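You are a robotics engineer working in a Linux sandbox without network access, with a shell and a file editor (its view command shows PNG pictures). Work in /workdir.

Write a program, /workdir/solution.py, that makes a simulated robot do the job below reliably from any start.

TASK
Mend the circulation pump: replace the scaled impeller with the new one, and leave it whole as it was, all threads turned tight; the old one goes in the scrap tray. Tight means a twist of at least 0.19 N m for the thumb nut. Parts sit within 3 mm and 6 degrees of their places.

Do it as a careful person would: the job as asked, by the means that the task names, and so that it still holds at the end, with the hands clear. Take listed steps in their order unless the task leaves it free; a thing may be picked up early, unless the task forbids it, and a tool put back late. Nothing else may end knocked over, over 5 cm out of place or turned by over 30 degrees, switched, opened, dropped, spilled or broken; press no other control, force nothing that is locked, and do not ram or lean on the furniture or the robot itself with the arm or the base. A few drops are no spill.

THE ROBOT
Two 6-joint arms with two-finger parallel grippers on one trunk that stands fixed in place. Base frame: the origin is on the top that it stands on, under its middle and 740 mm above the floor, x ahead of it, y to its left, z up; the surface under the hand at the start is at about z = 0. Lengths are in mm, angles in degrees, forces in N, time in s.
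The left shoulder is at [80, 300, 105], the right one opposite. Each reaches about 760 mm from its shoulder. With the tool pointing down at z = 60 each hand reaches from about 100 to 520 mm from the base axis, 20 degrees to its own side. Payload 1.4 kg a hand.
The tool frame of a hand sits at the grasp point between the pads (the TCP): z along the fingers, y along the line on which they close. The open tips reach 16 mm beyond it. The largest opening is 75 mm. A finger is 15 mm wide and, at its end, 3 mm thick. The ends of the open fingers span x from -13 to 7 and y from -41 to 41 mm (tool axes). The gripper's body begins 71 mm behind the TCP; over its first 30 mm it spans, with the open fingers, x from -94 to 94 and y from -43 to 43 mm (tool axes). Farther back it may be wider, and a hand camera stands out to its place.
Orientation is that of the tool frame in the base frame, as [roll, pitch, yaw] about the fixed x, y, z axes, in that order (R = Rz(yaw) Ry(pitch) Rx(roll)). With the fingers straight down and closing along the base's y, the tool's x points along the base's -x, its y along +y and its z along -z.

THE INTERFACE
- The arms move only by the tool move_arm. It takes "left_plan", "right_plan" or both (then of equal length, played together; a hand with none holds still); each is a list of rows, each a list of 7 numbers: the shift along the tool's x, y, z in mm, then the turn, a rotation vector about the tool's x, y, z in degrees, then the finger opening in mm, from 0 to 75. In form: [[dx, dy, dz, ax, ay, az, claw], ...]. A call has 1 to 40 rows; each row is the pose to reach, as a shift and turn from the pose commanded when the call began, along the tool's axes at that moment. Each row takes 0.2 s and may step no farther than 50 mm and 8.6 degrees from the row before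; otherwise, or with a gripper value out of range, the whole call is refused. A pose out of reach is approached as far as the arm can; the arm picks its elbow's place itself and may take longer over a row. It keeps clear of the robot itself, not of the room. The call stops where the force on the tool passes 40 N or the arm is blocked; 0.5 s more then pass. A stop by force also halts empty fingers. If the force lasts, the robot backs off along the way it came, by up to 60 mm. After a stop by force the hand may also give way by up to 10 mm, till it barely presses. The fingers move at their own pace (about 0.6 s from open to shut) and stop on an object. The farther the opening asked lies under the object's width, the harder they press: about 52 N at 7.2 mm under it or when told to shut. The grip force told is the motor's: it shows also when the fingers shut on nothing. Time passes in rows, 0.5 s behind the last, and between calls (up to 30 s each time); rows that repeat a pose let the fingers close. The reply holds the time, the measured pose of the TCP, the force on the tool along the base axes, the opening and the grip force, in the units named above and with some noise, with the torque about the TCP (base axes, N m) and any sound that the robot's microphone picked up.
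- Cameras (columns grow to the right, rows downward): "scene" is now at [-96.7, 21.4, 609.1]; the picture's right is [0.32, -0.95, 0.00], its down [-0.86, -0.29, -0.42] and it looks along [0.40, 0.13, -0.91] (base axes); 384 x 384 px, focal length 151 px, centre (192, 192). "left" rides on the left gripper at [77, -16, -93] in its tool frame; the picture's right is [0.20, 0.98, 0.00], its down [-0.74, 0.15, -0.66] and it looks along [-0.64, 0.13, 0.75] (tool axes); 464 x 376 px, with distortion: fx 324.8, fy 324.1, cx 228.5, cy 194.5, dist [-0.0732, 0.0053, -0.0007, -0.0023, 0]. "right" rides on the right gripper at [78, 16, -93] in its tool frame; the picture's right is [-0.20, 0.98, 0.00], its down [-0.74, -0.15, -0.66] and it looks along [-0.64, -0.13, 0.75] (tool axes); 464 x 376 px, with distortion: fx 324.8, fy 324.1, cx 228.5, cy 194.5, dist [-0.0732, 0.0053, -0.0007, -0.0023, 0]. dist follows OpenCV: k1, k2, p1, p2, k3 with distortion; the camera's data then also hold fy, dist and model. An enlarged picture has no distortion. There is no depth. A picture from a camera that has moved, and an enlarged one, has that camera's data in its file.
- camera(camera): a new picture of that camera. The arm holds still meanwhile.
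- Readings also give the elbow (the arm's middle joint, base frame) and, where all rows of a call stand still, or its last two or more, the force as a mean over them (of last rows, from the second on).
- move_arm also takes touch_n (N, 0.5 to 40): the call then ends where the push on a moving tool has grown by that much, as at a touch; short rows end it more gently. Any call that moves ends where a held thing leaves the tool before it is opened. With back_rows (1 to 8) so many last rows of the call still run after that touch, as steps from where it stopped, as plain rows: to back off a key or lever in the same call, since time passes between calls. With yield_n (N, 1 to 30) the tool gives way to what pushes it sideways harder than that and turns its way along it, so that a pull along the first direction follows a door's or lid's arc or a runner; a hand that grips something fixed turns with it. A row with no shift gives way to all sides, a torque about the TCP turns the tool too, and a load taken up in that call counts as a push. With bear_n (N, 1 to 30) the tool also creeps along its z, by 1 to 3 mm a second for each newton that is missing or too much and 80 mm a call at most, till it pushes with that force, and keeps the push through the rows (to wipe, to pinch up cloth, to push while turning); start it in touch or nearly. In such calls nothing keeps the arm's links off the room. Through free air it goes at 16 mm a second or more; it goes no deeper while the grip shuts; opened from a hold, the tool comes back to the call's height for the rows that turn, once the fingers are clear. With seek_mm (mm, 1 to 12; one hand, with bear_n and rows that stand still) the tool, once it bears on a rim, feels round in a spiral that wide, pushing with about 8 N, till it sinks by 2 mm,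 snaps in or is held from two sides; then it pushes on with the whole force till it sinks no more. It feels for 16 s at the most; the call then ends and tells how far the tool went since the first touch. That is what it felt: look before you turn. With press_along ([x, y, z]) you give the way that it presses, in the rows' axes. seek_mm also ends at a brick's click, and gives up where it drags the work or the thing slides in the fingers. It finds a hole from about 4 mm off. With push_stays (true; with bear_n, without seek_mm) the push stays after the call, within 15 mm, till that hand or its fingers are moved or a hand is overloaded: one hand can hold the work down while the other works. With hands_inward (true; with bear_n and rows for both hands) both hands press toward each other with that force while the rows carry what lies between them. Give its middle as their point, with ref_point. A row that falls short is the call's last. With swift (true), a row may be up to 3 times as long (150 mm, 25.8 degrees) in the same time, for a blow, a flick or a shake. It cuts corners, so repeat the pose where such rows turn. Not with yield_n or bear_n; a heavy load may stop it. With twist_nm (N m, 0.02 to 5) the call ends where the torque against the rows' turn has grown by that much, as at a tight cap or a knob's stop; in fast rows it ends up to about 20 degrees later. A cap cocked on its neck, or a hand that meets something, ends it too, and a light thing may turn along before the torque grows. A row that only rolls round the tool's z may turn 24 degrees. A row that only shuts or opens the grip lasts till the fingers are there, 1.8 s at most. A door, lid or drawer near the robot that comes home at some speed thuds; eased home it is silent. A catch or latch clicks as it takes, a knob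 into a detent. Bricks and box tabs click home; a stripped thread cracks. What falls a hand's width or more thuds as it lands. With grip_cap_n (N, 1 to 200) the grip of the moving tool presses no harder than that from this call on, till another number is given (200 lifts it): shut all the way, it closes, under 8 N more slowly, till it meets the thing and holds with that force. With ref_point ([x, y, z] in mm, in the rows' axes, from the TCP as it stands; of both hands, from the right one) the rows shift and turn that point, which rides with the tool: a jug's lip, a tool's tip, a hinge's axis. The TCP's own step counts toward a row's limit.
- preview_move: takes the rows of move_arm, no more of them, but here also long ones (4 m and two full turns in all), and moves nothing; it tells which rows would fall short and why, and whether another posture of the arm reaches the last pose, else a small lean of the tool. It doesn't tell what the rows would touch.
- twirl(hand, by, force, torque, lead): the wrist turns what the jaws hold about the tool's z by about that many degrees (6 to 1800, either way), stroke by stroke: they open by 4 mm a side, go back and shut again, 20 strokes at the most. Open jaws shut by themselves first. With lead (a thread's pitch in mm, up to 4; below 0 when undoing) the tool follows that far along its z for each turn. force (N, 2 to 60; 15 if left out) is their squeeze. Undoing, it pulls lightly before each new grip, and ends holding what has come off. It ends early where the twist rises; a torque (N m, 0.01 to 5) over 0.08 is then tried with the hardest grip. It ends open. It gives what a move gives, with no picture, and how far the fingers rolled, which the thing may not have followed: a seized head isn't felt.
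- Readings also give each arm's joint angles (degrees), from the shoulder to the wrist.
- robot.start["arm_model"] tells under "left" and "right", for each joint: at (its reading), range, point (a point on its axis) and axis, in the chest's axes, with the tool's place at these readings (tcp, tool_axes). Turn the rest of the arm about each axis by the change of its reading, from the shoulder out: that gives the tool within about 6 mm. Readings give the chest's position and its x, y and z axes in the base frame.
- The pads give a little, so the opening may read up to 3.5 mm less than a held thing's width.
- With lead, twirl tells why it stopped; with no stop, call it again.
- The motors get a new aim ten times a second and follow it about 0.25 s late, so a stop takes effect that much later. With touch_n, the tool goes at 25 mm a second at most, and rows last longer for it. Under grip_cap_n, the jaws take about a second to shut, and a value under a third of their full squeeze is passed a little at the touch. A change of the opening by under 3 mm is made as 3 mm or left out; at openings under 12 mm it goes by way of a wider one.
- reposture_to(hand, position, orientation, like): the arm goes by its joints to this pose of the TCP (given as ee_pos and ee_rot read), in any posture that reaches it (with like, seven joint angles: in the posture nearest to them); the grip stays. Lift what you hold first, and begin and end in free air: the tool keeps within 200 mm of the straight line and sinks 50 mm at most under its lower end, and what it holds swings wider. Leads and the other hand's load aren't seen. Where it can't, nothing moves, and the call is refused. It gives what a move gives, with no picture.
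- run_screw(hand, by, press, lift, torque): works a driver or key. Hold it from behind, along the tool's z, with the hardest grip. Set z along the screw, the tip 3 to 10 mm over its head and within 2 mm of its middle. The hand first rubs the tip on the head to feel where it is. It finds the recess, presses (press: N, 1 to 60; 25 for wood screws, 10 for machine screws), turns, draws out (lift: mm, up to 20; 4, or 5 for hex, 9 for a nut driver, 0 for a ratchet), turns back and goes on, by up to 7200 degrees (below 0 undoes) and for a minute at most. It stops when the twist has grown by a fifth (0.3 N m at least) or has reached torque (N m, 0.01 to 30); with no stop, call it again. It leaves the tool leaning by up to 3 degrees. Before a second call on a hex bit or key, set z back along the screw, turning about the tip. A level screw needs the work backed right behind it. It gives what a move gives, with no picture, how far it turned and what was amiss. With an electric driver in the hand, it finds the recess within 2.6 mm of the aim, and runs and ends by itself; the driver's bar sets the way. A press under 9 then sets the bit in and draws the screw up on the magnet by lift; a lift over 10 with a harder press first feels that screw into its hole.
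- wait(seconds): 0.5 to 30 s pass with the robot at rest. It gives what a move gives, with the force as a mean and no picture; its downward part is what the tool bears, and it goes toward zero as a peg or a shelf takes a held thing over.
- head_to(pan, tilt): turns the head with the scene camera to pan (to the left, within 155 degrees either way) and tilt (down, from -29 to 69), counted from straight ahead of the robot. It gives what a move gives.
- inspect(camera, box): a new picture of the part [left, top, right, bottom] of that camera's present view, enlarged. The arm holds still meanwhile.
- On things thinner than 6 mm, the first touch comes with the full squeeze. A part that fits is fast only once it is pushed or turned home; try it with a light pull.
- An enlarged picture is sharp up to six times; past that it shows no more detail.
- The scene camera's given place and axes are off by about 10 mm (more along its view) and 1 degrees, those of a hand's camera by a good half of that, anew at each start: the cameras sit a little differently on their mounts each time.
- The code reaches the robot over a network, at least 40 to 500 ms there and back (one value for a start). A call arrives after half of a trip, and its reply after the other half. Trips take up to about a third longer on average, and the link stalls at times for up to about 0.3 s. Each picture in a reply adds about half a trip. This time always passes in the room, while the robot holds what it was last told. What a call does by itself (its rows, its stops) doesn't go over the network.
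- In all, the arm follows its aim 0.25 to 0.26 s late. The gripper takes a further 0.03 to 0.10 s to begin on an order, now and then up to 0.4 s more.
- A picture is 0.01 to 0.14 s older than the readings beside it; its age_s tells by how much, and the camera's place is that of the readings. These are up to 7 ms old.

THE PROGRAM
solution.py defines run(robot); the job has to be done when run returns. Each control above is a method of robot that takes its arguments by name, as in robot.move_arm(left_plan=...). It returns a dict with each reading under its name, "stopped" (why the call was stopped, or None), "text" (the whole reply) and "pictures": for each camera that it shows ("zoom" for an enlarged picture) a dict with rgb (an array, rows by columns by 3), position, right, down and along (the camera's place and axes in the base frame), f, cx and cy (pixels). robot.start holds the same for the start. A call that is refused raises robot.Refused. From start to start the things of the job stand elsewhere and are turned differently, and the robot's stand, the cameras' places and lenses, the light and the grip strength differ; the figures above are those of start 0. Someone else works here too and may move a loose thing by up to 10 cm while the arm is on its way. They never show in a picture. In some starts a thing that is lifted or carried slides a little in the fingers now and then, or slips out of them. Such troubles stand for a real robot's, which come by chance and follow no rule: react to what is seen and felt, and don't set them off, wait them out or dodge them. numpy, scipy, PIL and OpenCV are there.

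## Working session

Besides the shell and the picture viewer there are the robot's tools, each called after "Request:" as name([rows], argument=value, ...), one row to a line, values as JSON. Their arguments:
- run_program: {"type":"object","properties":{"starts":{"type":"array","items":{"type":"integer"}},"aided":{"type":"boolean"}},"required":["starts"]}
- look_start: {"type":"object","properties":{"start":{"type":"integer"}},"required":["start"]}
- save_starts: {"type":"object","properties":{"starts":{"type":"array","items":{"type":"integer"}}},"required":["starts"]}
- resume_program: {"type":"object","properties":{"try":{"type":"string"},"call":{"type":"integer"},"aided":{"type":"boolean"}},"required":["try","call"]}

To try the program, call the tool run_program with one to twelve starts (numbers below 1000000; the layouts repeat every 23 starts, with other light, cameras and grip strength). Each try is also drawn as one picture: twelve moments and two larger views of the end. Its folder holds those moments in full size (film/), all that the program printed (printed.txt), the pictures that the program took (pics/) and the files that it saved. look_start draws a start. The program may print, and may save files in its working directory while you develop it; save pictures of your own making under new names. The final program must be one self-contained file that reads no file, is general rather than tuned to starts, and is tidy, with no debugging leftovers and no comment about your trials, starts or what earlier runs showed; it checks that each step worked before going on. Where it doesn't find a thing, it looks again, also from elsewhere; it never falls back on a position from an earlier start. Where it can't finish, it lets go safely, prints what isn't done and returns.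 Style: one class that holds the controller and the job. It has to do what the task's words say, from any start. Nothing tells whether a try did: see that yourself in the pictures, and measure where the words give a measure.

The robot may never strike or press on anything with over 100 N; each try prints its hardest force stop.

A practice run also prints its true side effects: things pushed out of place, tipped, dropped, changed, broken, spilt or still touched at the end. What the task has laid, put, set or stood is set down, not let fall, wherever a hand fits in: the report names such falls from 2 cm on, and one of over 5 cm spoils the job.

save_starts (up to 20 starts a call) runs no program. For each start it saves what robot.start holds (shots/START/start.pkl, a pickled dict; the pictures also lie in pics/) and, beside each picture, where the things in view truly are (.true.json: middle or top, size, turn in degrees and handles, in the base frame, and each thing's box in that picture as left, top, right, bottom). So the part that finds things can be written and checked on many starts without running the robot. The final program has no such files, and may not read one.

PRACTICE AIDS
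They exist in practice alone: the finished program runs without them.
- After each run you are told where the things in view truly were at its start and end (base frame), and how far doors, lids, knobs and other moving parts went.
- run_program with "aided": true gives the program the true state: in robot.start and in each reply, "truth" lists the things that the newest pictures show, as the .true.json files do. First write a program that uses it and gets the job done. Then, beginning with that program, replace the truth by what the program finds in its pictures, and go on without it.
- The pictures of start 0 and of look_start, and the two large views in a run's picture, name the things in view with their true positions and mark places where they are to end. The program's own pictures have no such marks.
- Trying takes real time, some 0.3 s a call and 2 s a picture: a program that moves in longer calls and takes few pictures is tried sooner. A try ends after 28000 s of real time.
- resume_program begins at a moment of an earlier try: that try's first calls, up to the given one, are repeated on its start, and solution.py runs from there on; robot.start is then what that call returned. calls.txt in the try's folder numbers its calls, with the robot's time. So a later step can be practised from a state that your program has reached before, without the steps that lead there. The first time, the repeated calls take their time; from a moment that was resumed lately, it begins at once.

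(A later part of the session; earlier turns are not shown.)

```bash
cd /workdir; sed -n 1,420p solution.py
```

```text
"""Replaces the circulation pump's impeller with the left arm.

Everything is located by fitting outlines to pictures: roughly with the scene camera, then closely with the
hand camera. Lengths are in mm, angles in degrees, and poses are 4 x 4 matrices.
"""
from functools import partial
from itertools import chain, product
from types import SimpleNamespace

import cv2
import numpy as np
from scipy.optimize import least_squares
from scipy.spatial.transform import Rotation

inv = np.linalg.inv
norm = np.linalg.norm


def rot(v):
    """Rotation matrix of a rotation vector."""
    return cv2.Rodrigues(np.radians(np.asarray(v, float)))[0]


def frame(p=(0, 0, 0), R=None):
    T = np.eye(4)
    T[:3, 3] = p
    if R is not None:
        T[:3, :3] = R
    return T


def turn(x=0, y=0, z=0):
    return frame(R=rot([x, y, z]))


def up(z):
    return frame((0, 0, z))


def pose_of(x):
    """Pose from a shift and a rotation vector."""
    return frame(x[:3], rot(x[3:6]))


def vec_of(T):
    """Shift and rotation vector of a pose."""
    return np.r_[T[:3, 3], np.degrees(Rotation.from_matrix(T[:3, :3]).as_rotvec())]


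def apply(T, P):
    return np.asarray(P, float) @ T[:3, :3].T + T[:3, 3]


def wrap(a, period=360):
    return (a + period / 2) % period - period / 2


def yaw_of(T):
    return np.degrees(np.arctan2(-T[0, 1], T[1, 1]))


def slope_of(T):
    return np.degrees(np.arccos(np.clip(T[2, 2], -1, 1)))


def upright(T, z):
    """The level pose at height z with the place and yaw of T."""
    return frame((T[0, 3], T[1, 3], z)) @ turn(z=yaw_of(T))


def tube(x, y, r_in, r_out, z0, z1, edges=""):
    """Edges that show: o and i the outer and inner one on top, b and h those below, s the sides, k knurls."""
    return ("tube", x, y, r_in, r_out, z0, z1, edges)


def box(x0, x1, y0, y1, z0, z1, edges=""):
    """Edges that show: x and y the top ones along these axes."""
    return ("box", x0, x1, y0, y1, z0, z1, edges)


def walls(tray):
    """The four walls of a tray."""
    _, x0, x1, y0, y1, _, top, _ = tray[0]
    return [box(x0, x0 + 5, y0, y1, 0, top), box(x1 - 5, x1, y0, y1, 0, top),
            box(x0, x1, y0, y0 + 5, 0, top), box(x0, x1, y1 - 5, y1, 0, top)]


def moved(shape, x, z):
    """A shape, shifted along x and z."""
    return [(kind, a + x, b + x * (kind == "box"), c, d, z0 + z, z1 + z, edges)
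            for kind, a, b, c, d, z0, z1, edges in shape]


def span(shape, pose):
    """The heights of the lowest and the highest point of a shape's tubes."""
    heights = [apply(pose, (x, y, z))[2] + side * r * np.hypot(*pose[2, :2])
               for kind, x, y, _, r, z0, z1, _ in shape if kind == "tube" for z in (z0, z1) for side in (-1, 1)]
    return min(heights), max(heights)


DOWN = frame(R=np.diag([-1.0, 1.0, -1.0]))
PAD = np.array([-1.0, 0.0, 10.0])
FINGER = np.array([[-37.06, 1.39, -20.86], [-7.4, -0.04, 14.83], [4.68, 0.25, 15.85],
                   [5.65, 2.69, 15.78], [5.78, 7.48, -11.83], [5.91, 13.21, -25.86]])
STIFFNESS = np.array([95.0, 95.0, 95.0, 11.0, 11.0, 11.0])
HAND_LEVELS = np.array([15.8, 8, 0, -12, -26, -40, -50, -71])
HAND_BODY = np.array([*product(np.linspace(-94, 8, 8), np.linspace(-43, 43, 7), [-71]),
                      *product((66, 82, 98), (-33, -16, 1), [-81]), (30, -8, -105), (50, -12, -98)])
SPINS = np.array([0] + [side * spin for spin in range(15, 106, 15) for side in (1, -1)])
SEEK = [(0, 0), (-1.7, 0), (1.7, 0), (0, 1.5), (0, -1.5), (-3.4, 0), (3.4, 0)]
LEANS = (-31, 42)
TILTS = (0, 6, 12, 18, 24, 30, 36, 42, -8, -16, -24, -31)
ATTITUDES = [(0, 0), (180, 0), *product((20, 43, 90, 123), range(0, 360, 20))]
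BENCH = (330, 220)
CELL = 2.0
RAY = np.r_[0:12:0.8, 12:40:2, 40:130:3]

STUD = 68.0
THREAD, PITCH = 6.0, 1.0
TIGHT, NUT_GRIP = 0.3, 36.0
NUT = [tube(0, 0, 3.08, 12.6, 4.5, 16, "oisb"), tube(0, 0, 3.08, 7.5, 0, 4.5, "bh")]
KNURLED_NUT = [tube(0, 0, 3.08, 12.8, 4.5, 16, "oisbk"), tube(0, 0, 3.3, 7.5, 0, 4.5, "bhos")]
RING = [tube(0, 0, 12.7, 29, 0, 17, "ois")]
IMPELLER = [tube(0, 0, 3.2, 8.08, 9, 28, "ois"), tube(0, 0, 0, 20.8, 0, 8, "b")]
COVER = [tube(0, 0, 11.8, 16.05, 18.9, 47, "ois"), tube(0, 0, 12, 37.85, 0, 18.9, "o"),
         box(-60, -30, -8.4, 8.4, 0, 9.7, "x"), box(30, 60, -8.4, 8.4, 0, 9.7, "x"),
         tube(-STUD, 0, 3.66, 9.86, 0, 19, "ois"), tube(STUD, 0, 3.66, 9.86, 0, 19, "ois")]
BODY = [box(-84.4, 84.4, -54.5, 54.5, 0, 6, "xy"), tube(0, 0, 0, 36, 4, 66), tube(0, 0, 35, 42.8, 60, 67, "o"),
        tube(0, 0, 30.5, 37.9, 66, 82, "oi"), tube(0, 0, 23.1, 31.5, 66, 78.7, "i"), tube(0, 0, 0, 3, 66, 89.5, "os"),
        box(-60, -36, -8, 8, 64, 72.8, "x"), box(36, 60, -8, 8, 64, 72.8, "x"),
        tube(-STUD, 0, 0, 9.85, 64, 82, "os"), tube(-STUD, 0, 0, 2.65, 82, 113, "os"),
        tube(STUD, 0, 0, 9.85, 64, 82, "os"), tube(STUD, 0, 0, 2.65, 82, 113, "os"),
        box(10, 30, 30, 66, 60, 80), box(-20, 20, 30, 50, 16, 48)]
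PIPE_END = np.array([20.0, 58.0, 78.0])
PUMP_TOP = BODY[:1] + moved(COVER, 0, 82) + moved(NUT, STUD, 101) + moved(NUT, -STUD, 101)
SCRAP_TRAY = [box(-70, 70, -70, 70, 23, 25, "xy")]
PARTS_TRAY = [box(-125, 125, -155, 155, 10, 12, "xy")]
TRAY_FLOOR = 4.0
LEAFLET = [box(-215, 215, 0.577 * z - 107, 96, 0, z) for z in range(22, 270, 22)]
LEAFLET_LINES = [box(left, 200, 0.577 * z - 94, 0.577 * z - 93.9, z - 1, z, "x")
                 for left, z in ((-200, 2), (-200, 9), (58, 93.5), (-200, 124), (-200, 237), (-200, 263))]

# Colours as log(red / green) and log(blue / green), with their tolerances.
GREY, WHITE = np.array([-0.02, 0.03, 0.12, 0.12]), np.array([0.0, -0.04, 0.1, 0.1])
GOLD, YELLOW = np.array([0.27, -0.73, 0.16, 0.25]), np.array([0.12, -0.58, 0.12, 0.15])
RED, BLUE = np.array([0.58, -0.06, 0.2, 0.15]), np.array([-0.45, 0.55, 0.3, 0.3])
BROWN, PAPER = np.array([0.22, -0.36, 0.12, 0.15]), np.array([0.0, -0.04, 0.15, 0.1])


def new_part(name, shape, colour, grip, fingers, seat, entry, x=0.0, keeps_yaw=False, force=8.0, tips=180):
    """grip is the pads' height on it; fingers its width and the openings that clear it and squeeze it.

    seat and entry are the heights of its underside at home and where it meets its guide; force is the most
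    that it takes to push it home, tips the steepest slope at which it is looked for after a fall.
    steady is the score by which an upright pose is favoured; it drops once the part has fallen.
    place is "pump" (rise over its seat), "hand", "bench" or "scrap" (at pose).
    """
    width, gape, squeeze = fingers
    return SimpleNamespace(name=name, shape=shape, colour=colour, grip=grip, width=width, gape=gape, squeeze=squeeze,
                           seat=seat, entry=entry, x=x, keeps_yaw=keeps_yaw, force=force, tips=tips,
                           place="pump", rise=0.0, pose=None, height=max(solid[6] for solid in shape),
                           looks=[shape] + [KNURLED_NUT] * (shape is NUT), steady=0.15,
                           thread=THREAD * (shape is NUT), blur=2.0 if shape is RING else 3.5)


class Job:
    def __init__(self, robot):
        self.robot = robot
        self.state = robot.start
        model = robot.start["arm_model"]["left"]
        chest = np.array(robot.start["chest position"])
        joints = [0, 1, 3, 4, 5, 6]
        self.q_at = np.array(model["at"])[joints]
        self.limits = np.array(model["range"])[joints]
        self.points = np.array(model["point"])[joints] + chest
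        axes = np.array(model["axis"])[joints]
        self.axes = axes / norm(axes, axis=1)[:, None]
        self.home = frame(model["tcp"] + chest, Rotation.from_matrix(np.array(model["tool_axes"]).T).as_matrix())
        self.base = self.points[0, :2]
        self.offsets, self.doubt = np.zeros(6), 9.0
        self.command = self.reading()
        self.opening = 75.0
        self.mount = inv(self.camera_pose(robot.start["pictures"]["left"])) @ self.reading()
        self.nuts = [new_part("thumb nut", NUT, GOLD, 9.5, (24.7, 40, 20), 101, 113, x) for x in (STUD, -STUD)]
        self.cover = new_part("cover", COVER, GREY, 34, (31, 56, 24), 82, 113, keeps_yaw=True, tips=45)
        self.ring = new_part("guide ring", RING, BLUE, 12, (56.7, 75, 53), 79, 82, keeps_yaw=True, tips=45)
        self.old, self.new = (new_part(name, IMPELLER, colour, 22, (14.8, 36, 8), 68, 89.5, force=32)
                              for name, colour in (("old impeller", BROWN), ("new impeller", WHITE)))
        self.new.place = "bench"
        self.parts = [*self.nuts, self.cover, self.ring, self.old, self.new]
        self.pump = self.scrap_tray = self.parts_tray = self.leaflet = None
        self.held = self.grasp = self.first_grasp = None
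        self.booked, self.blocked = [], []

    # ---- kinematics

    def fk(self, q, jacobian=False):
        T = np.eye(4)
        lines = []
        for point, axis, angle in zip(self.points, self.axes, q - self.q_at):
            lines.append((apply(T, point), T[:3, :3] @ axis))
            R = rot(axis * angle)
            T = T @ frame(point - R @ point, R)
        T = T @ self.home
        if not jacobian:
            return T
        at, along = np.array(lines).transpose(1, 0, 2)
        return T, np.vstack([np.radians(np.cross(along, T[:3, 3] - at)).T, along.T])

    def ik(self, T, q):
        """Joint angles for a pose, and whether they were found."""
        q = q.copy()
        for _ in range(25):
            F, J = self.fk(q, True)
            error = np.r_[T[:3, 3] - F[:3, 3], np.degrees(cv2.Rodrigues(T[:3, :3] @ F[:3, :3].T)[0][:, 0])]
            if np.abs(error).max() < 0.01:
                return q, True
            step = np.linalg.solve(J.T @ J + 1e-4 * np.eye(6), J.T @ error)
            q += step * min(1, 20 / np.abs(step).max())
        return q, False

    def joints(self):
        return np.array(self.state["left_joint angles"])[[0, 1, 3, 4, 5, 6]]

    def reading(self, hand="left"):
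        R = Rotation.from_euler("xyz", self.state[hand + "_ee_rot"], degrees=True).as_matrix()
        return frame(self.state[hand + "_ee_pos"], R)

    def drift(self, offsets):
        """The readings are right at the hand's first place. This is the shift that the offsets would cause there."""
        return frame((self.fk(self.q_at + offsets) - self.home)[:3, 3] * [1, 1, 0])

    def corrected(self, q, read, offsets):
        return inv(self.drift(offsets)) @ self.fk(q + offsets) @ inv(self.fk(q)) @ read

    def motors(self, T, q):
        """The joint readings at a true pose, searched for from those given, and whether they were found."""
        q, found = self.ik(self.drift(self.offsets) @ T, q + self.offsets)
        return q - self.offsets, found

    def tool(self):
        """Where the tool truly is."""
        return self.corrected(self.joints(), self.reading(), self.offsets)

    def azimuth(self, p):
        return np.degrees(np.arctan2(p[1] - self.base[1], p[0] - self.base[0]))

    def radius(self, p):
        return norm(p[:2] - self.base)

    def polar(self, radius, azimuth, z=0):
        a = np.radians(azimuth)
        return np.r_[self.base + radius * np.array([np.cos(a), np.sin(a)]), z]

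    def hand_pose(self, p, spin=0, tilt=0):
        """Pads at p, spun about the vertical and tilted about the closing axis."""
        return frame(p) @ turn(z=self.azimuth(p) + spin) @ turn(y=-tilt) @ DOWN @ frame(-PAD)

    def posture(self, T):
        """True joint angles for a pose, and the least distance of them or their readings from a limit."""
        azimuth = self.azimuth(T[:3, 3])
        q, found = self.ik(T, np.array([-azimuth, 15, 90, 70, 90, wrap(yaw_of(T) - azimuth)]))
        motors, found = self.motors(T, q - self.offsets) if found else (q, False)
        angles = np.array([q - self.doubt, q + self.doubt, motors])
        margin = min((angles - self.limits[:, 0]).min(), (self.limits[:, 1] - angles).min(), angles[:, 2].min() - 20)
        return q, margin if found else -99.0

    def reachable(self, T, margin=3.0):
        return self.posture(T)[1] > margin

    def raised(self, T, z):
        """The pose over T with the pads at height z, leaning outward as far as the reach needs."""
        p = apply(T, PAD)
        outward = turn(z=self.azimuth(p))
        for height in np.r_[z:p[2]:-15]:
            for lean in range(0, 52, 3):
                U = frame((p[0], p[1], height)) @ outward @ turn(y=-lean) @ inv(outward) @ frame(-p) @ T
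                if self.reachable(U, 1.5):
                    return U
        return T

    def hovering(self, radius, azimuth, z, spin=0):
        return self.raised(self.hand_pose(self.polar(radius, azimuth, 20), spin), z)

    def loaded(self, T, push):
        """The pose to aim at so that the soft arm stands at T while it pushes down with that force."""
        q = self.posture(T)[0]
        levers = np.degrees(self.fk(q, True)[1][2]) / 1000
        return self.fk(q - np.degrees(levers * push / STIFFNESS))

    # ---- motion

    def call(self, name, **arguments):
        reply = getattr(self.robot, name)(**arguments)
        if "left_ee_pos" in reply:
            self.state = reply
        return reply

    def aim_for(self, motors, slack=0.3):
        """The pose to command for joint readings."""
        return self.fk(np.clip(motors, self.limits[:, 0] + slack, self.limits[:, 1] - slack))

    def row(self, aim, opening):
        return [*map(float, vec_of(inv(self.command) @ aim)), float(opening)]

    def spares_body(self, T):
        """Whether the arm can come down to a pose without getting close to the robot itself."""
        T = frame(-8 * rot([0, 0, self.azimuth(T[:3, 3])])[:, 0]) @ T
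        over, at = (self.motors(U, self.posture(U)[0])[0] for U in (self.raised(T, 150), T))
        rows = [self.row(self.aim_for(q), self.opening) for q in (*np.linspace(self.joints(), over, 6)[1:], at)]
        return f"{len(rows)} (row" not in self.call("preview_move", left_plan=rows)["text"]

    def follow(self, steps, hold=1, slack=0.3, **options):
        """Plays true poses as rows; a number among them is a row that sets the fingers.

        From a row that falls short it goes on farther from the joints' limits. Returns why it stopped early, if it did.
        """
        q, aim, plan = self.joints(), self.command, []
        for k, step in enumerate(steps):
            aims = [aim]
            if np.isscalar(step):
                self.opening = step
            else:
                q = self.motors(step, q)[0]
                aims = self.line(aim, self.aim_for(q, slack), *((120, 25) if options.get("swift") else (45, 8)))
            plan += [(aim, self.opening, k) for aim in aims]
            aim = aims[-1]
        plan += plan[-1:] * hold
        while plan:
            part, plan = plan[:40], plan[40:]
            reply = self.call("move_arm", left_plan=[self.row(aim, opening) for aim, opening, _ in part], **options)
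            if reply["stopped"] or any("out of reach" in key for key in reply):
                self.command = self.reading()
                if reply["stopped"] or slack > 4:
                    return reply["stopped"] or "out of reach"
                _, self.opening, k = min(part, key=lambda entry: norm(self.row(entry[0], 0)))
                return self.follow(steps[k:], hold, slack + 2, **options)
            self.command = part[-1][0]
        return None

    @staticmethod
    def line(A, B, step=25.0, swing=6.0):
        x = vec_of(inv(A) @ B)
        n = int(max(1, np.ceil(norm(x[:3]) / step), np.ceil(norm(x[3:]) / swing)))
        return [A @ pose_of(x * k / n) for k in range(1, n + 1)]

    def arc(self, A, B, step=35.0):
        """Poses from A to B along which all joints turn evenly."""
        a, b = self.posture(A)[0], self.posture(B)[0]
        path = [self.fk(q) for q in np.linspace(a, b, 13)]
        moves = np.array([vec_of(inv(S) @ T) for S, T in zip(path, path[1:])])
        n = 12 * max(norm(moves[:, :3], axis=1).max() / step, norm(moves[:, 3:], axis=1).max() / 7.5)
        return [self.fk(q) for q in np.linspace(a, b, int(n) + 2)[1:]]

    def go(self, T, step=25.0, **options):
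        return self.follow(self.line(self.tool(), T, step), **options)

    def travel(self, T, height):
        """Goes to a pose up, across with the pads at that height, and down. It draws in to pass the leaflet."""
        A = self.tool()
        B, C = self.raised(A, height), self.raised(T, height)
        stops = [A, B, C, T]
        if self.leaflet is not None and not all(self.hand_clear(U, self.opening) for U in self.arc(B, C)[1:-2]):
            stops[2:2] = [self.hovering(260, self.azimuth(U[:3, 3]), height) for U in (B, C)]
        path = [pose for S, E in zip(stops, stops[1:]) if S is not E for pose in self.arc(S, E)]
        return self.follow(path) or self.trim(T, 4)

    def settle(self, T, within=0.6, limit=8.0):
        return self.go(T, 10) or self.trim(T, within, limit)

    def trim(self, T, within, limit=20.0):
        """Works off what friction or an earlier stop has left between the tool and its pose, up to a limit."""
        for _ in range(3):
            miss = vec_of(inv(self.tool()) @ T)
            if (norm(miss[:3]) < within and norm(miss[3:]) < 0.45 + 0.15 * within) or norm(miss[:3]) > limit:
                break
            self.command = self.command @ pose_of(-(0.6 if norm(miss[:3]) < 3 else 0.85) * miss)
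            if stopped := self.follow([T]):
                return stopped
        return None

    # ---- pictures

    @staticmethod
    def camera_pose(picture):
        axes = np.array([picture["right"], picture["down"], picture["along"]]).T
        return frame(picture["position"], Rotation.from_matrix(axes).as_matrix())

    @staticmethod
    def project(picture, X):
        z = np.maximum(X[..., 2], 1.0)
        x, y = X[..., 0] / z, X[..., 1] / z
        if "dist" in picture:
            k1, k2, p1, p2, k3 = picture["dist"]
            r2 = np.minimum(x * x + y * y, 3)
            g = 1 + r2 * (k1 + r2 * (k2 + r2 * k3))
            x, y = x * g + 2 * p1 * x * y + p2 * (r2 + 2 * x * x), y * g + p1 * (r2 + 2 * y * y) + 2 * p2 * x * y
        return np.stack([picture["f"] * x + picture["cx"] - 0.5, picture.get("fy", picture["f"]) * y + picture["cy"] - 0.5], -1)

    def snap(self):
        """A picture of the hand camera, with the camera's true pose."""
        picture = self.call("camera", camera="left")["pictures"]["left"]
        return self.mask_fingers(dict(picture, pose=self.tool() @ inv(self.mount)))

    def enlarge(self, picture, p):
        """A new picture of the hand camera's present view that shows a point as from close by."""
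        X = apply(inv(picture["pose"]), p)
        size = np.array(picture["hidden"].shape[::-1])
        half = size / 2 * min(0.9, 140 / norm(X))
        middle = np.clip(self.project(picture, X), half, size - half)
        zoom = self.call("inspect", camera="left", box=[int(a) for a in (*(middle - half), *(middle + half))])["pictures"]["zoom"]
        return self.mask_fingers(dict(zoom, pose=picture["pose"] @ inv(self.camera_pose(picture)) @ self.camera_pose(zoom)))

    def mask_fingers(self, picture):
        far = [[5.9, 30, -66], [5.9, 0, -70], [-70, 1.4, -58]]
        outline = np.vstack([FINGER, far]) + [0, self.state["left_gripper_width"] / 2, 0]
        hidden = np.zeros(picture["rgb"].shape[:2], np.uint8)
        for side in (-1, 1):
            for corners in ([0, 1, 2, 3, 4, 7, 8], [4, 5, 6, 7, 8]):
                uv = self.project(picture, apply(inv(picture["pose"]) @ self.tool(), outline[corners] * [1, side, 1]))
```

```bash
cd /workdir; sed -n 420,830p solution.py
```

```text
                uv = self.project(picture, apply(inv(picture["pose"]) @ self.tool(), outline[corners] * [1, side, 1]))
                cv2.fillConvexPoly(hidden, cv2.convexHull(np.round(uv).astype(np.int32)), 1)
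        return self.prepare(picture, cv2.dilate(hidden, np.ones((7, 7), np.uint8)) > 0)

    def overview(self):
        """The bench in the scene camera, joined from enlarged tiles."""
        whole = self.call("camera", camera="scene")["pictures"]["scene"]
        pose = self.camera_pose(whole)
        bench = [(x, y, z) for x, y in ((60, -250), (0, 620), (520, -300), (600, 600)) for z in (0, 100)]
        uv = self.project(whole, apply(inv(pose), bench))
        size, tile, zoom = len(whole["rgb"]), 96, 4
        counts = np.minimum(np.ceil(np.ptp(uv, axis=0) / tile - 0.25), size // tile).astype(int)
        corner = np.clip((uv.min(0) + uv.max(0) - counts * tile) / 2, 0, size - counts * tile).astype(int)
        rows = []
        for top in corner[1] + tile * np.arange(counts[1]):
            boxes = [[int(left), int(top), int(left + tile), int(top + tile)]
                     for left in corner[0] + tile * np.arange(counts[0])]
            tiles = [self.call("inspect", camera="scene", box=b)["pictures"]["zoom"]["rgb"] for b in boxes]
            rows.append(np.hstack([cv2.resize(t, (tile * zoom, tile * zoom)) for t in tiles]))
        return self.prepare(dict(rgb=np.vstack(rows), pose=pose, f=whole["f"] * zoom,
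                                 cx=(whole["cx"] - corner[0]) * zoom, cy=(whole["cy"] - corner[1]) * zoom))

    def prepare(self, picture, hidden=None):
        image = cv2.GaussianBlur(np.sqrt(picture["rgb"].astype(np.float32) + 10) * 16, (0, 0), 0.7)
        hidden = np.zeros(image.shape[:2], bool) if hidden is None else hidden
        return dict(picture, image=image, hidden=hidden, slant=self.slant(image, hidden))

    @staticmethod
    def slant(image, hidden, blur=1.2):
        """At each pixel the cosine and sine of twice the edge's direction, fading where there is no edge."""
        soft = cv2.GaussianBlur(image, (0, 0), blur)
        gx, gy = cv2.Sobel(soft, -1, 1, 0) / 8, cv2.Sobel(soft, -1, 0, 1) / 8
        xx, xy, yy = (gx * gx).sum(2), (gx * gy).sum(2), (gy * gy).sum(2)
        return (np.stack([xx - yy, 2 * xy]) / (xx + yy + 16) * ~hidden).astype(np.float32)

    # ---- outline fitting

    @staticmethod
    def outline(shape, eye, step):
        """Points and tangents of a shape's marked edges."""
        points, tangents = [], []

        def add_line(a, b, step):
            a, b = np.array(a, float), np.array(b, float)
            n = max(3, int(norm(b - a) / step))
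            points.append(a + (np.arange(n)[:, None] + 0.5) / n * (b - a))
            tangents.append(np.tile((b - a) / norm(b - a), (n, 1)))

        for kind, a, b, c, d, z0, z1, edges in shape:
            if kind == "box":
                if "x" in edges:
                    for y in (c, d):
                        add_line((a, y, z1), (b, y, z1), step * (2 if z1 < 10 else 1))
                if "y" in edges:
                    for x in (a, b):
                        add_line((x, c, z1), (x, d, z1), step * (2 if z1 < 10 else 1))
                continue
            for mark, r, z in (("o", d, z1), ("i", c, z1), ("b", d, z0), ("h", c, z0)):
                if mark in edges:
                    t = np.linspace(0, 2 * np.pi, max(20, int(2 * np.pi * r / step)), endpoint=False)
                    points.append(np.c_[a + r * np.cos(t), b + r * np.sin(t), 0 * t + z])
                    tangents.append(np.c_[-np.sin(t), np.cos(t), 0 * t])
            for t in np.arange(0, 360, 18) if "k" in edges else ():
                hub, rim = (np.array([a, b, z1]) + r * rot([0, 0, t])[:, 0] for r in (c + 1, d))
                add_line(hub, rim, step)
                add_line(rim, rim + (0, 0, z0 - z1), step)
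            if "s" in edges:
                toward = np.arctan2(eye[1] - b, eye[0] - a)
                spread = np.arccos(min(1, d / max(1e-6, np.hypot(eye[0] - a, eye[1] - b))))
                for t in (toward - spread, toward + spread):
                    x, y = a + d * np.cos(t), b + d * np.sin(t)
                    add_line((x, y, z0), (x, y, z1), step)
        return np.vstack(points), np.vstack(tangents)

    @staticmethod
    def inside(shape, P, margin):
        x, y, z = P[..., 0], P[..., 1], P[..., 2]
        hit = np.zeros(x.shape, bool)
        for kind, a, b, c, d, z0, z1, _ in shape:
            level = (z > z0 + min(margin, 0)) & (z < z1 - margin)
            if kind == "box":
                hit |= level & (x > a + margin) & (x < b - margin) & (y > c + margin) & (y < d - margin)
            else:
                r2 = (x - a) ** 2 + (y - b) ** 2
                hit |= level & (r2 < (d - margin) ** 2) & (r2 >= (max(0, c + margin) ** 2 if c else 0))
        return hit

    def on_picture(self, picture, pose, P, tangents):
        """Pixels and edge normals of model points, and which of them are in view."""
        X = apply(pose, P)
        uv = self.project(picture, X)
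        t = self.project(picture, apply(pose, P + 0.2 * tangents)) - uv
        t /= norm(t, axis=1)[:, None] + 1e-9
        h, w = picture["hidden"].shape
        seen = (uv > 3).all(1) & (uv < [w - 4, h - 4]).all(1) & (X[:, 2] > 20) & (norm(X[:, :2], axis=1) < 1.6 * X[:, 2])
        seen[seen] = ~picture["hidden"][uv[seen, 1].astype(int), uv[seen, 0].astype(int)]
        return uv, np.c_[t[:, 1], -t[:, 0]], seen

    def visible(self, picture, shape, pose, others=(), step=2.0):
        """Edge points of a shape that the camera sees, with their pixels and normals."""
        eye = inv(pose)[:3, 3]
        P, tangents = self.outline(shape, eye, step)
        uv, normals, seen = self.on_picture(picture, pose, P, tangents)
        rays = eye - P[seen]
        rays = P[seen][:, None] + (rays / norm(rays, axis=1)[:, None])[:, None] * RAY[:, None]
        covered = self.inside(shape, rays, 0.3).any(1)
        for other, its_pose in others:
            covered |= self.inside(other, apply(inv(its_pose) @ pose, rays[:, 3:]), -0.7).any(1)
        seen[seen] = ~covered
        return P[seen], uv[seen], normals[seen]

    @staticmethod
    def edge_search(picture, uv, normals, reach):
        """Nearest clear edge along each normal: its pixel and its weight."""
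        s = np.arange(-reach - 1, reach + 1.01, 0.5)
        along = np.c_[-normals[:, 1], normals[:, 0]]
        profile = 0
        for k in (-1.3, 0, 1.3):
            q = (uv[:, None] + normals[:, None] * s[:, None] + k * along[:, None]).astype(np.float32)
            profile = profile + cv2.remap(picture["image"], q[..., 0], q[..., 1], cv2.INTER_LINEAR, borderMode=cv2.BORDER_REPLICATE) / 3
        g = norm(profile[:, 4:] - profile[:, :-4], axis=2) / 2
        s = s[3:-3]
        before, here, after = g[:, :-2], g[:, 1:-1], g[:, 2:]
        merit = np.where((here >= before) & (here > after), np.sqrt(np.minimum(here, 25)) * np.exp(-(s / reach) ** 2), 0)
        at = np.arange(len(uv)), merit.argmax(1)
        shift = s[at[1]] + 0.25 * (before[at] - after[at]) / np.minimum(before[at] - 2 * here[at] + after[at], -1e-6)
        weight = np.clip((here[at] - 1.5) / 6, 0, 1) * (merit[at] > 0)
        return uv + normals * np.clip(shift, -reach, reach)[:, None], weight

    @staticmethod
    def slide(picture, uv, normals, reach):
        """How well the edges agree with the picture, for every shift within reach."""
        slant = np.pad(picture["slant"], ((0, 0), (reach, reach), (reach, reach)))
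        size = 2 * reach + 1
        score = np.zeros((size, size), np.float32)
        for (u, v), (nx, ny) in zip(np.round(uv).astype(int), normals.astype(np.float32)):
            score += slant[0, v:v + size, u:u + size] * (nx * nx - ny * ny) + slant[1, v:v + size, u:u + size] * (2 * nx * ny)
        return score / max(1, len(uv))

    def refine(self, picture, sample, prior, spread, start=None, reaches=(6, 4, 3, 2, 2)):
        """Fits a pose to the edges. sample(pose) gives points, pixels and normals.

        prior is the expected pose and spread its uncertainty along and about its own axes.
        Returns the pose, the share of points that lie on an edge, and the pose's uncertainty.
        """
        x = np.zeros(6) if start is None else vec_of(inv(prior) @ start)
        stiffness = np.asarray(spread, float) ** -2
        for reach in reaches:
            P, uv, normals = sample(prior @ pose_of(x))
            if len(P) < 12:
                return prior, 0.0, np.asarray(spread, float)
            found, weight = self.edge_search(picture, uv, normals, reach)

            def misses(x):
                return ((self.project(picture, apply(prior @ pose_of(x), P)) - found) * normals).sum(1)

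            for _ in range(3):
                r = misses(x)
                J = np.stack([(misses(x + 1e-3 * e) - r) / 1e-3 for e in np.eye(6)], 1)
                w = weight / (1 + (4 * r / reach) ** 2) ** 1.5 / 0.6 ** 2
                H = J.T @ (J * w[:, None]) + np.diag(stiffness)
                x = x - np.linalg.solve(H, J.T @ (w * r) + x * stiffness)
        share = np.mean((np.abs(misses(x)) < 0.8) & (weight > 0.15))
        return prior @ pose_of(x), share, np.sqrt(np.diag(inv(H)))

    def locate(self, picture, shape, pose, centre, spread, others=(), reach=0, depths=(0,), yaws=(0,), keep=3):
        """Pose of a shape in the camera's frame, searched for around the expected one."""
        centre = frame(centre)

        def sample(T, step=2.0):
            P, uv, normals = self.visible(picture, shape, T @ inv(centre), others, step)
            return P - centre[:3, 3], uv, normals

        prior = pose @ centre
        starts = []
        for depth in depths if reach else ():
            for yaw in yaws:
                T = frame(prior[:3, 3] / norm(prior[:3, 3]) * depth) @ prior @ turn(z=yaw)
                P, uv, normals = sample(T, 3.0)
                if len(P) >= 12:
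                    score = self.slide(picture, uv, normals, reach)
                    v, u = np.unravel_index(score.argmax(), score.shape)
                    starts.append((score.max(), frame(np.array([u - reach, v - reach, 0]) * T[2, 3] / picture["f"]) @ T))
        starts = [T for _, T in sorted(starts, key=lambda s: -s[0])[:keep]] or [prior]
        T, share, doubt = max((self.refine(picture, sample, prior, spread, T) for T in starts), key=lambda fit: fit[1])
        return T @ inv(centre), share, doubt

    def finger_edges(self, width):
        points, tangents = [], []
        for side in (-1, 1):
            for k, count in enumerate((20, 8, 2, 14, 20)):
                if k < 2 and side < 0 and width < 45:
                    continue
                edge = FINGER[k + 1] - FINGER[k]
                u = np.linspace(0.1, 0.9, count) if count > 2 else np.array([0.35, 0.6])
                points.append((FINGER[k] + u[:, None] * edge + [0, width / 2, 0]) * [1, side, 1])
                tangents.append(np.tile(edge / norm(edge) * [1, side, 1], (count, 1)))
        return np.vstack(points), np.vstack(tangents)

    def fit_mount(self, picture, width):
        """The tool's pose in the camera's frame, from the outline of the empty fingers."""
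        picture = self.prepare(picture)
        P, tangents = self.finger_edges(width)

        def sample(T):
            uv, normals, seen = self.on_picture(picture, T, P, tangents)
            return P[seen], uv[seen], normals[seen]

        told = inv(self.camera_pose(picture)) @ self.reading()
        starts = []
        for depth in range(-32, 33, 4):
            T = frame([0, 0, depth]) @ told
            score = self.slide(picture, *sample(T)[1:], 40)
            v, u = np.unravel_index(score.argmax(), score.shape)
            starts.append((score.max(), frame(np.array([u - 40, v - 40, 0]) * T[2, 3] / picture["f"]) @ T))
        starts.sort(key=lambda s: -s[0])
        return max((self.refine(picture, sample, told, [12, 12, 12, 0.6, 0.6, 0.6], T) for _, T in starts[:3]), key=lambda fit: fit[1])

    # ---- searching

    def top_view(self, picture, grid, z):
        """Edge slants and colours of a picture, laid onto a grid of places at height z."""
        X = apply(inv(picture["pose"]), np.dstack([grid, np.full(grid.shape[:2], z)]))
        uv = self.project(picture, X).astype(np.float32)
        unseen = cv2.remap(picture["hidden"].astype(np.uint8), uv, None, cv2.INTER_NEAREST, borderValue=1) > 0
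        unseen |= norm(X[..., :2], axis=2) > 1.6 * X[..., 2]
        blur = 0.4 * CELL * picture["f"] / np.median(X[~unseen, 2]) if not unseen.all() else 1
        image = cv2.remap(cv2.GaussianBlur(picture["image"], (0, 0), blur), uv, None, cv2.INTER_LINEAR,
                          borderMode=cv2.BORDER_REPLICATE)
        return self.slant(image, unseen, 0.6), np.where(unseen[..., None], 9, self.chroma(image))

    @staticmethod
    def chroma(image):
        return 2 * np.log(image[..., ::2] / image[..., 1:2])

    @staticmethod
    def likeness(chroma, colour):
        return np.exp(-0.5 * (((chroma - colour[:2]) / colour[2:]) ** 2).sum(-1))

    def scan(self, picture, shape, colour, z, centre, reach, yaws=(0,), count=4):
        """The upright poses at height z, within reach of a centre, that suit edges and colour best."""
        P, tangents = self.outline(shape, np.array([1.0, 0, 1e3]), 5.0 if len(yaws) > 1 else 2.5)
        level = np.abs(tangents[:, 2]) < 0.5
        P, tangents = P[level], tangents[level]
        rim, half = int(norm(P[:, :2], axis=1).max() / CELL) + 2, int(reach / CELL)
        steps, size = CELL * np.arange(-half - rim, half + rim + 1), 2 * half + 1
        grid = np.dstack(np.meshgrid(steps + centre[0], steps + centre[1]))
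        views = {}
        for height in np.unique(P[:, 2].round(1)):
            slant, chroma = self.top_view(picture, grid, z + height)
            views[height] = slant, self.likeness(chroma, colour).astype(np.float32)
        scores = []
        for yaw in yaws:
            edges, tint = np.zeros((2, size, size), np.float32)
            for (x, y, height), (tx, ty, _) in zip(apply(turn(z=yaw), P), apply(turn(z=yaw), tangents)):
                slant, likeness = views[height.round(1)]
                u, v = round(x / CELL) + rim, round(y / CELL) + rim
                edges += slant[0, v:v + size, u:u + size] * float(ty * ty - tx * tx)
                edges -= slant[1, v:v + size, u:u + size] * float(2 * tx * ty)
                u, v = round(0.8 * x / CELL) + rim, round(0.8 * y / CELL) + rim
                tint += likeness[v:v + size, u:u + size]
            scores.append((edges / len(P) + 0.1) * np.sqrt(tint / len(P)))
        best, which = np.max(scores, 0), np.argmax(scores, 0)
        found = []
        for _ in range(count):
            v, u = np.unravel_index(best.argmax(), best.shape)
            found.append((float(best[v, u]), frame((*grid[v + rim, u + rim], z)) @ turn(z=yaws[which[v, u]])))
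            cv2.circle(best, (int(u), int(v)), max(4, rim // 2), -1.0, -1)
        return found

    # ---- what is where

    def in_pump(self, part, rise=0.0):
        """The pose of a part that stands so far over its seat."""
        return self.pump @ frame((part.x, 0, part.seat + rise))

    def where(self, part):
        if part is self.held:
            return self.tool() @ self.grasp
        return self.in_pump(part, part.rise) if part.place == "pump" else part.pose

    def assembly(self, but=None):
        """The pump's shape with the parts that are on it."""
        return BODY + [solid for part in self.parts if part.place == "pump" and part is not but
                       for solid in moved(part.shape, part.x, part.seat + part.rise)]

    def loose(self, but=None):
        """Shapes and poses of the parts that are off the pump."""
        return [(part.shape, self.where(part)) for part in self.parts
                if part.place != "pump" and part is not but and self.where(part) is not None]

    def headroom(self):
        """The height of a carried part's underside, or of the fingertips, that clears the pump."""
        return max(solid[6] for solid in self.assembly()) + 10

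    def things(self, but=None):
        """Shapes and poses of all that is known to stand on the bench."""
        things = [(BODY, self.pump), (walls(SCRAP_TRAY), self.scrap_tray), (walls(PARTS_TRAY), self.parts_tray), (LEAFLET, self.leaflet)]
        things += [(part.shape, self.where(part)) for part in self.parts if part is not self.held and part is not but]
        return [(shape, pose) for shape, pose in things if pose is not None]

    def relief(self, P, margin, but=None):
        """The height of the tallest thing within a margin of each point."""
        top = np.zeros(len(P))
        for shape, pose in self.things(but):
            if norm(P[:, :2] - pose[:2, 3], axis=1).min() < 280:
                local = apply(inv(upright(pose, 0)), P)
                for solid in shape:
                    local[:, 2] = (solid[5] + solid[6]) / 2
                    hit = self.inside([solid], local, -margin)
                    top[hit] = np.maximum(top[hit], solid[6] + pose[2, 3])
        return top

    def screened(self, p, eye, but=None):
        """Whether something stands between a point and a camera."""
        line = np.linspace(p, eye, 150)
        return any(self.inside(shape, apply(inv(pose), line), -2).any() for shape, pose in self.things(but))

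    def eye(self, T):
        """The hand camera's place for a pose of the tool."""
        return (T @ inv(self.mount))[:3, 3]

    def hides(self, part, T):
        """Whether something hides a loose part from the hand at a pose."""
        return self.screened(apply(part.pose, (0, 0, part.height / 2)) + (0, 0, 8), self.eye(T), part)

    def floor_at(self, p):
        """The height of the bench, of a tray's floor or of the pump's plate."""
        floors = ((SCRAP_TRAY[0], self.scrap_tray, TRAY_FLOOR), (PARTS_TRAY[0], self.parts_tray, TRAY_FLOOR), (BODY[0], self.pump, 6))
        return max(z * self.inside([solid], np.r_[apply(inv(pose), p)[:2], solid[5] + 1], 0) for solid, pose, z in floors)

    # ---- looking

    def fit(self, picture, shape, pose, height, spread, others=(), **search):
        """Like locate, with poses in the base frame."""
        camera = inv(picture["pose"])
        others = [(other, camera @ its_pose) for other, its_pose in others]
        T, share, _ = self.locate(picture, shape, camera @ pose, (0, 0, height), spread, others, **search)
        return picture["pose"] @ T, share

    def fit_pump(self, picture, pose, spread, reach, but=None):
        """The pump's pose near an expected one, without going by the one part whose height is in doubt."""
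        centre = pose @ up(90)
        others = self.loose() + ([(but.shape, self.where(but))] if but else [])
        return self.fit(picture, self.assembly(but), upright(centre, centre[2, 3]) @ up(-90), 90, spread, others, reach=reach,
                        depths=np.arange(-spread[2], spread[2] + 1, 3), yaws=(0,) if reach < 30 else range(-12, 13, 4))

    def see_pump(self, picture, spread=(4, 4, 3, 0.3, 0.3, 1), reach=16, but=None):
        T, share = self.fit_pump(picture, self.pump, spread, reach, but)
        if share > 0.45:
            self.pump = T
        return share > 0.45

    def scan_pump(self, picture, pose, reach, count):
        shape = [solid for solid in self.assembly() if solid[6] > 70 or solid is BODY[0]]
        return self.scan(picture, shape, GREY, 0, pose[:3, 3], reach, yaw_of(pose) + np.arange(-20, 21, 4), count)

    def rescan_pump(self, picture, reach=130):
        """Finds the pump in a picture where it may be well off its known place."""
        fits = [self.fit_pump(picture, pose, (12, 12, 12, 3, 3, 3), 40) for _, pose in self.scan_pump(picture, self.pump, reach, 3)]
        T, share = max(fits, key=lambda fit: fit[1])
        if share > 0.5:
            self.pump = T
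        return share > 0.5

    def see_held(self, picture):
        """Updates how the held part sits in the fingers. It is expected where it was gripped, or last slid to."""
        part, tool = self.held, self.tool()
        yaws = np.arange(-9, 10, 3) if part is self.cover else (0,)
        T, share = self.fit(picture, part.shape, tool @ self.first_grasp, part.grip, (1.5, 1.5, 1.5, 0.6, 0.6, 6),
                            reach=18, depths=(-3, 0, 3), yaws=yaws)
        for tip in (0, -12, 12, -25, 25) if share < 0.5 else ():
            pose = tool @ frame(PAD) @ turn(y=tip) @ frame(-PAD) @ self.first_grasp
            slid, its_share = self.fit(picture, part.shape, pose, part.grip, (5, 5, 5, 3, 3, 6), reach=30,
                                       depths=(-8, -4, 0, 4, 8), yaws=2 * np.array(yaws), keep=2)
            if its_share > max(share + 0.1, 0.6):
                T, share = slid, its_share
        if share > 0.45:
            self.grasp = inv(tool) @ T
            if norm(vec_of(inv(self.first_grasp) @ self.grasp)) > 3.5:
                self.first_grasp = self.grasp
        return share > 0.45

    def see_part(self, part, picture, reach=14):
        """Updates the pose of a part that lies near its known place."""
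        centre = part.pose @ up(part.height)
        expected = part.pose if slope_of(part.pose) > 3 else upright(centre, centre[2, 3]) @ up(-part.height)
        others = self.loose(part) + [(self.assembly(), self.pump)]
        search = dict(reach=reach, depths=(-3, 0, 3), yaws=(-4, 0, 4) if part is self.cover else (0,))
        T, share = self.fit(picture, part.shape, expected, part.height, (8, 8, 3, 0.6, 0.6, 3), others, **search)
        if share < 0.6:
            tipped, its_share = self.fit(picture, part.shape, expected, part.height, (8, 8, 6, 8, 8, 4), others, **search)
            T, share = (tipped, its_share) if its_share > share + 0.15 else (T, share)
        if share < (0.58 if slope_of(expected) < 45 else 0.48) or self.tint(picture, part, T) < 0.15:
            return False
        part.pose = T
        return True

    def colours(self, picture, shape, pose):
        """The colours just inside the outline of a shape at a pose."""
        P = self.visible(picture, shape, inv(picture["pose"]) @ pose)[0] * [0.8, 0.8, 1]
        uv, _, seen = self.on_picture(picture, inv(picture["pose"]) @ pose, P, P)
        u, v = uv[seen].round().astype(int).T
        return self.chroma(picture["image"][v, u])

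    def tint(self, picture, part, pose):
        """How well the colour at a pose suits a part."""
        colours = self.colours(picture, part.shape, pose)
        return self.likeness(colours, part.colour).sum() / max(1, len(colours))

    def agreement(self, picture, shape, pose, others):
```

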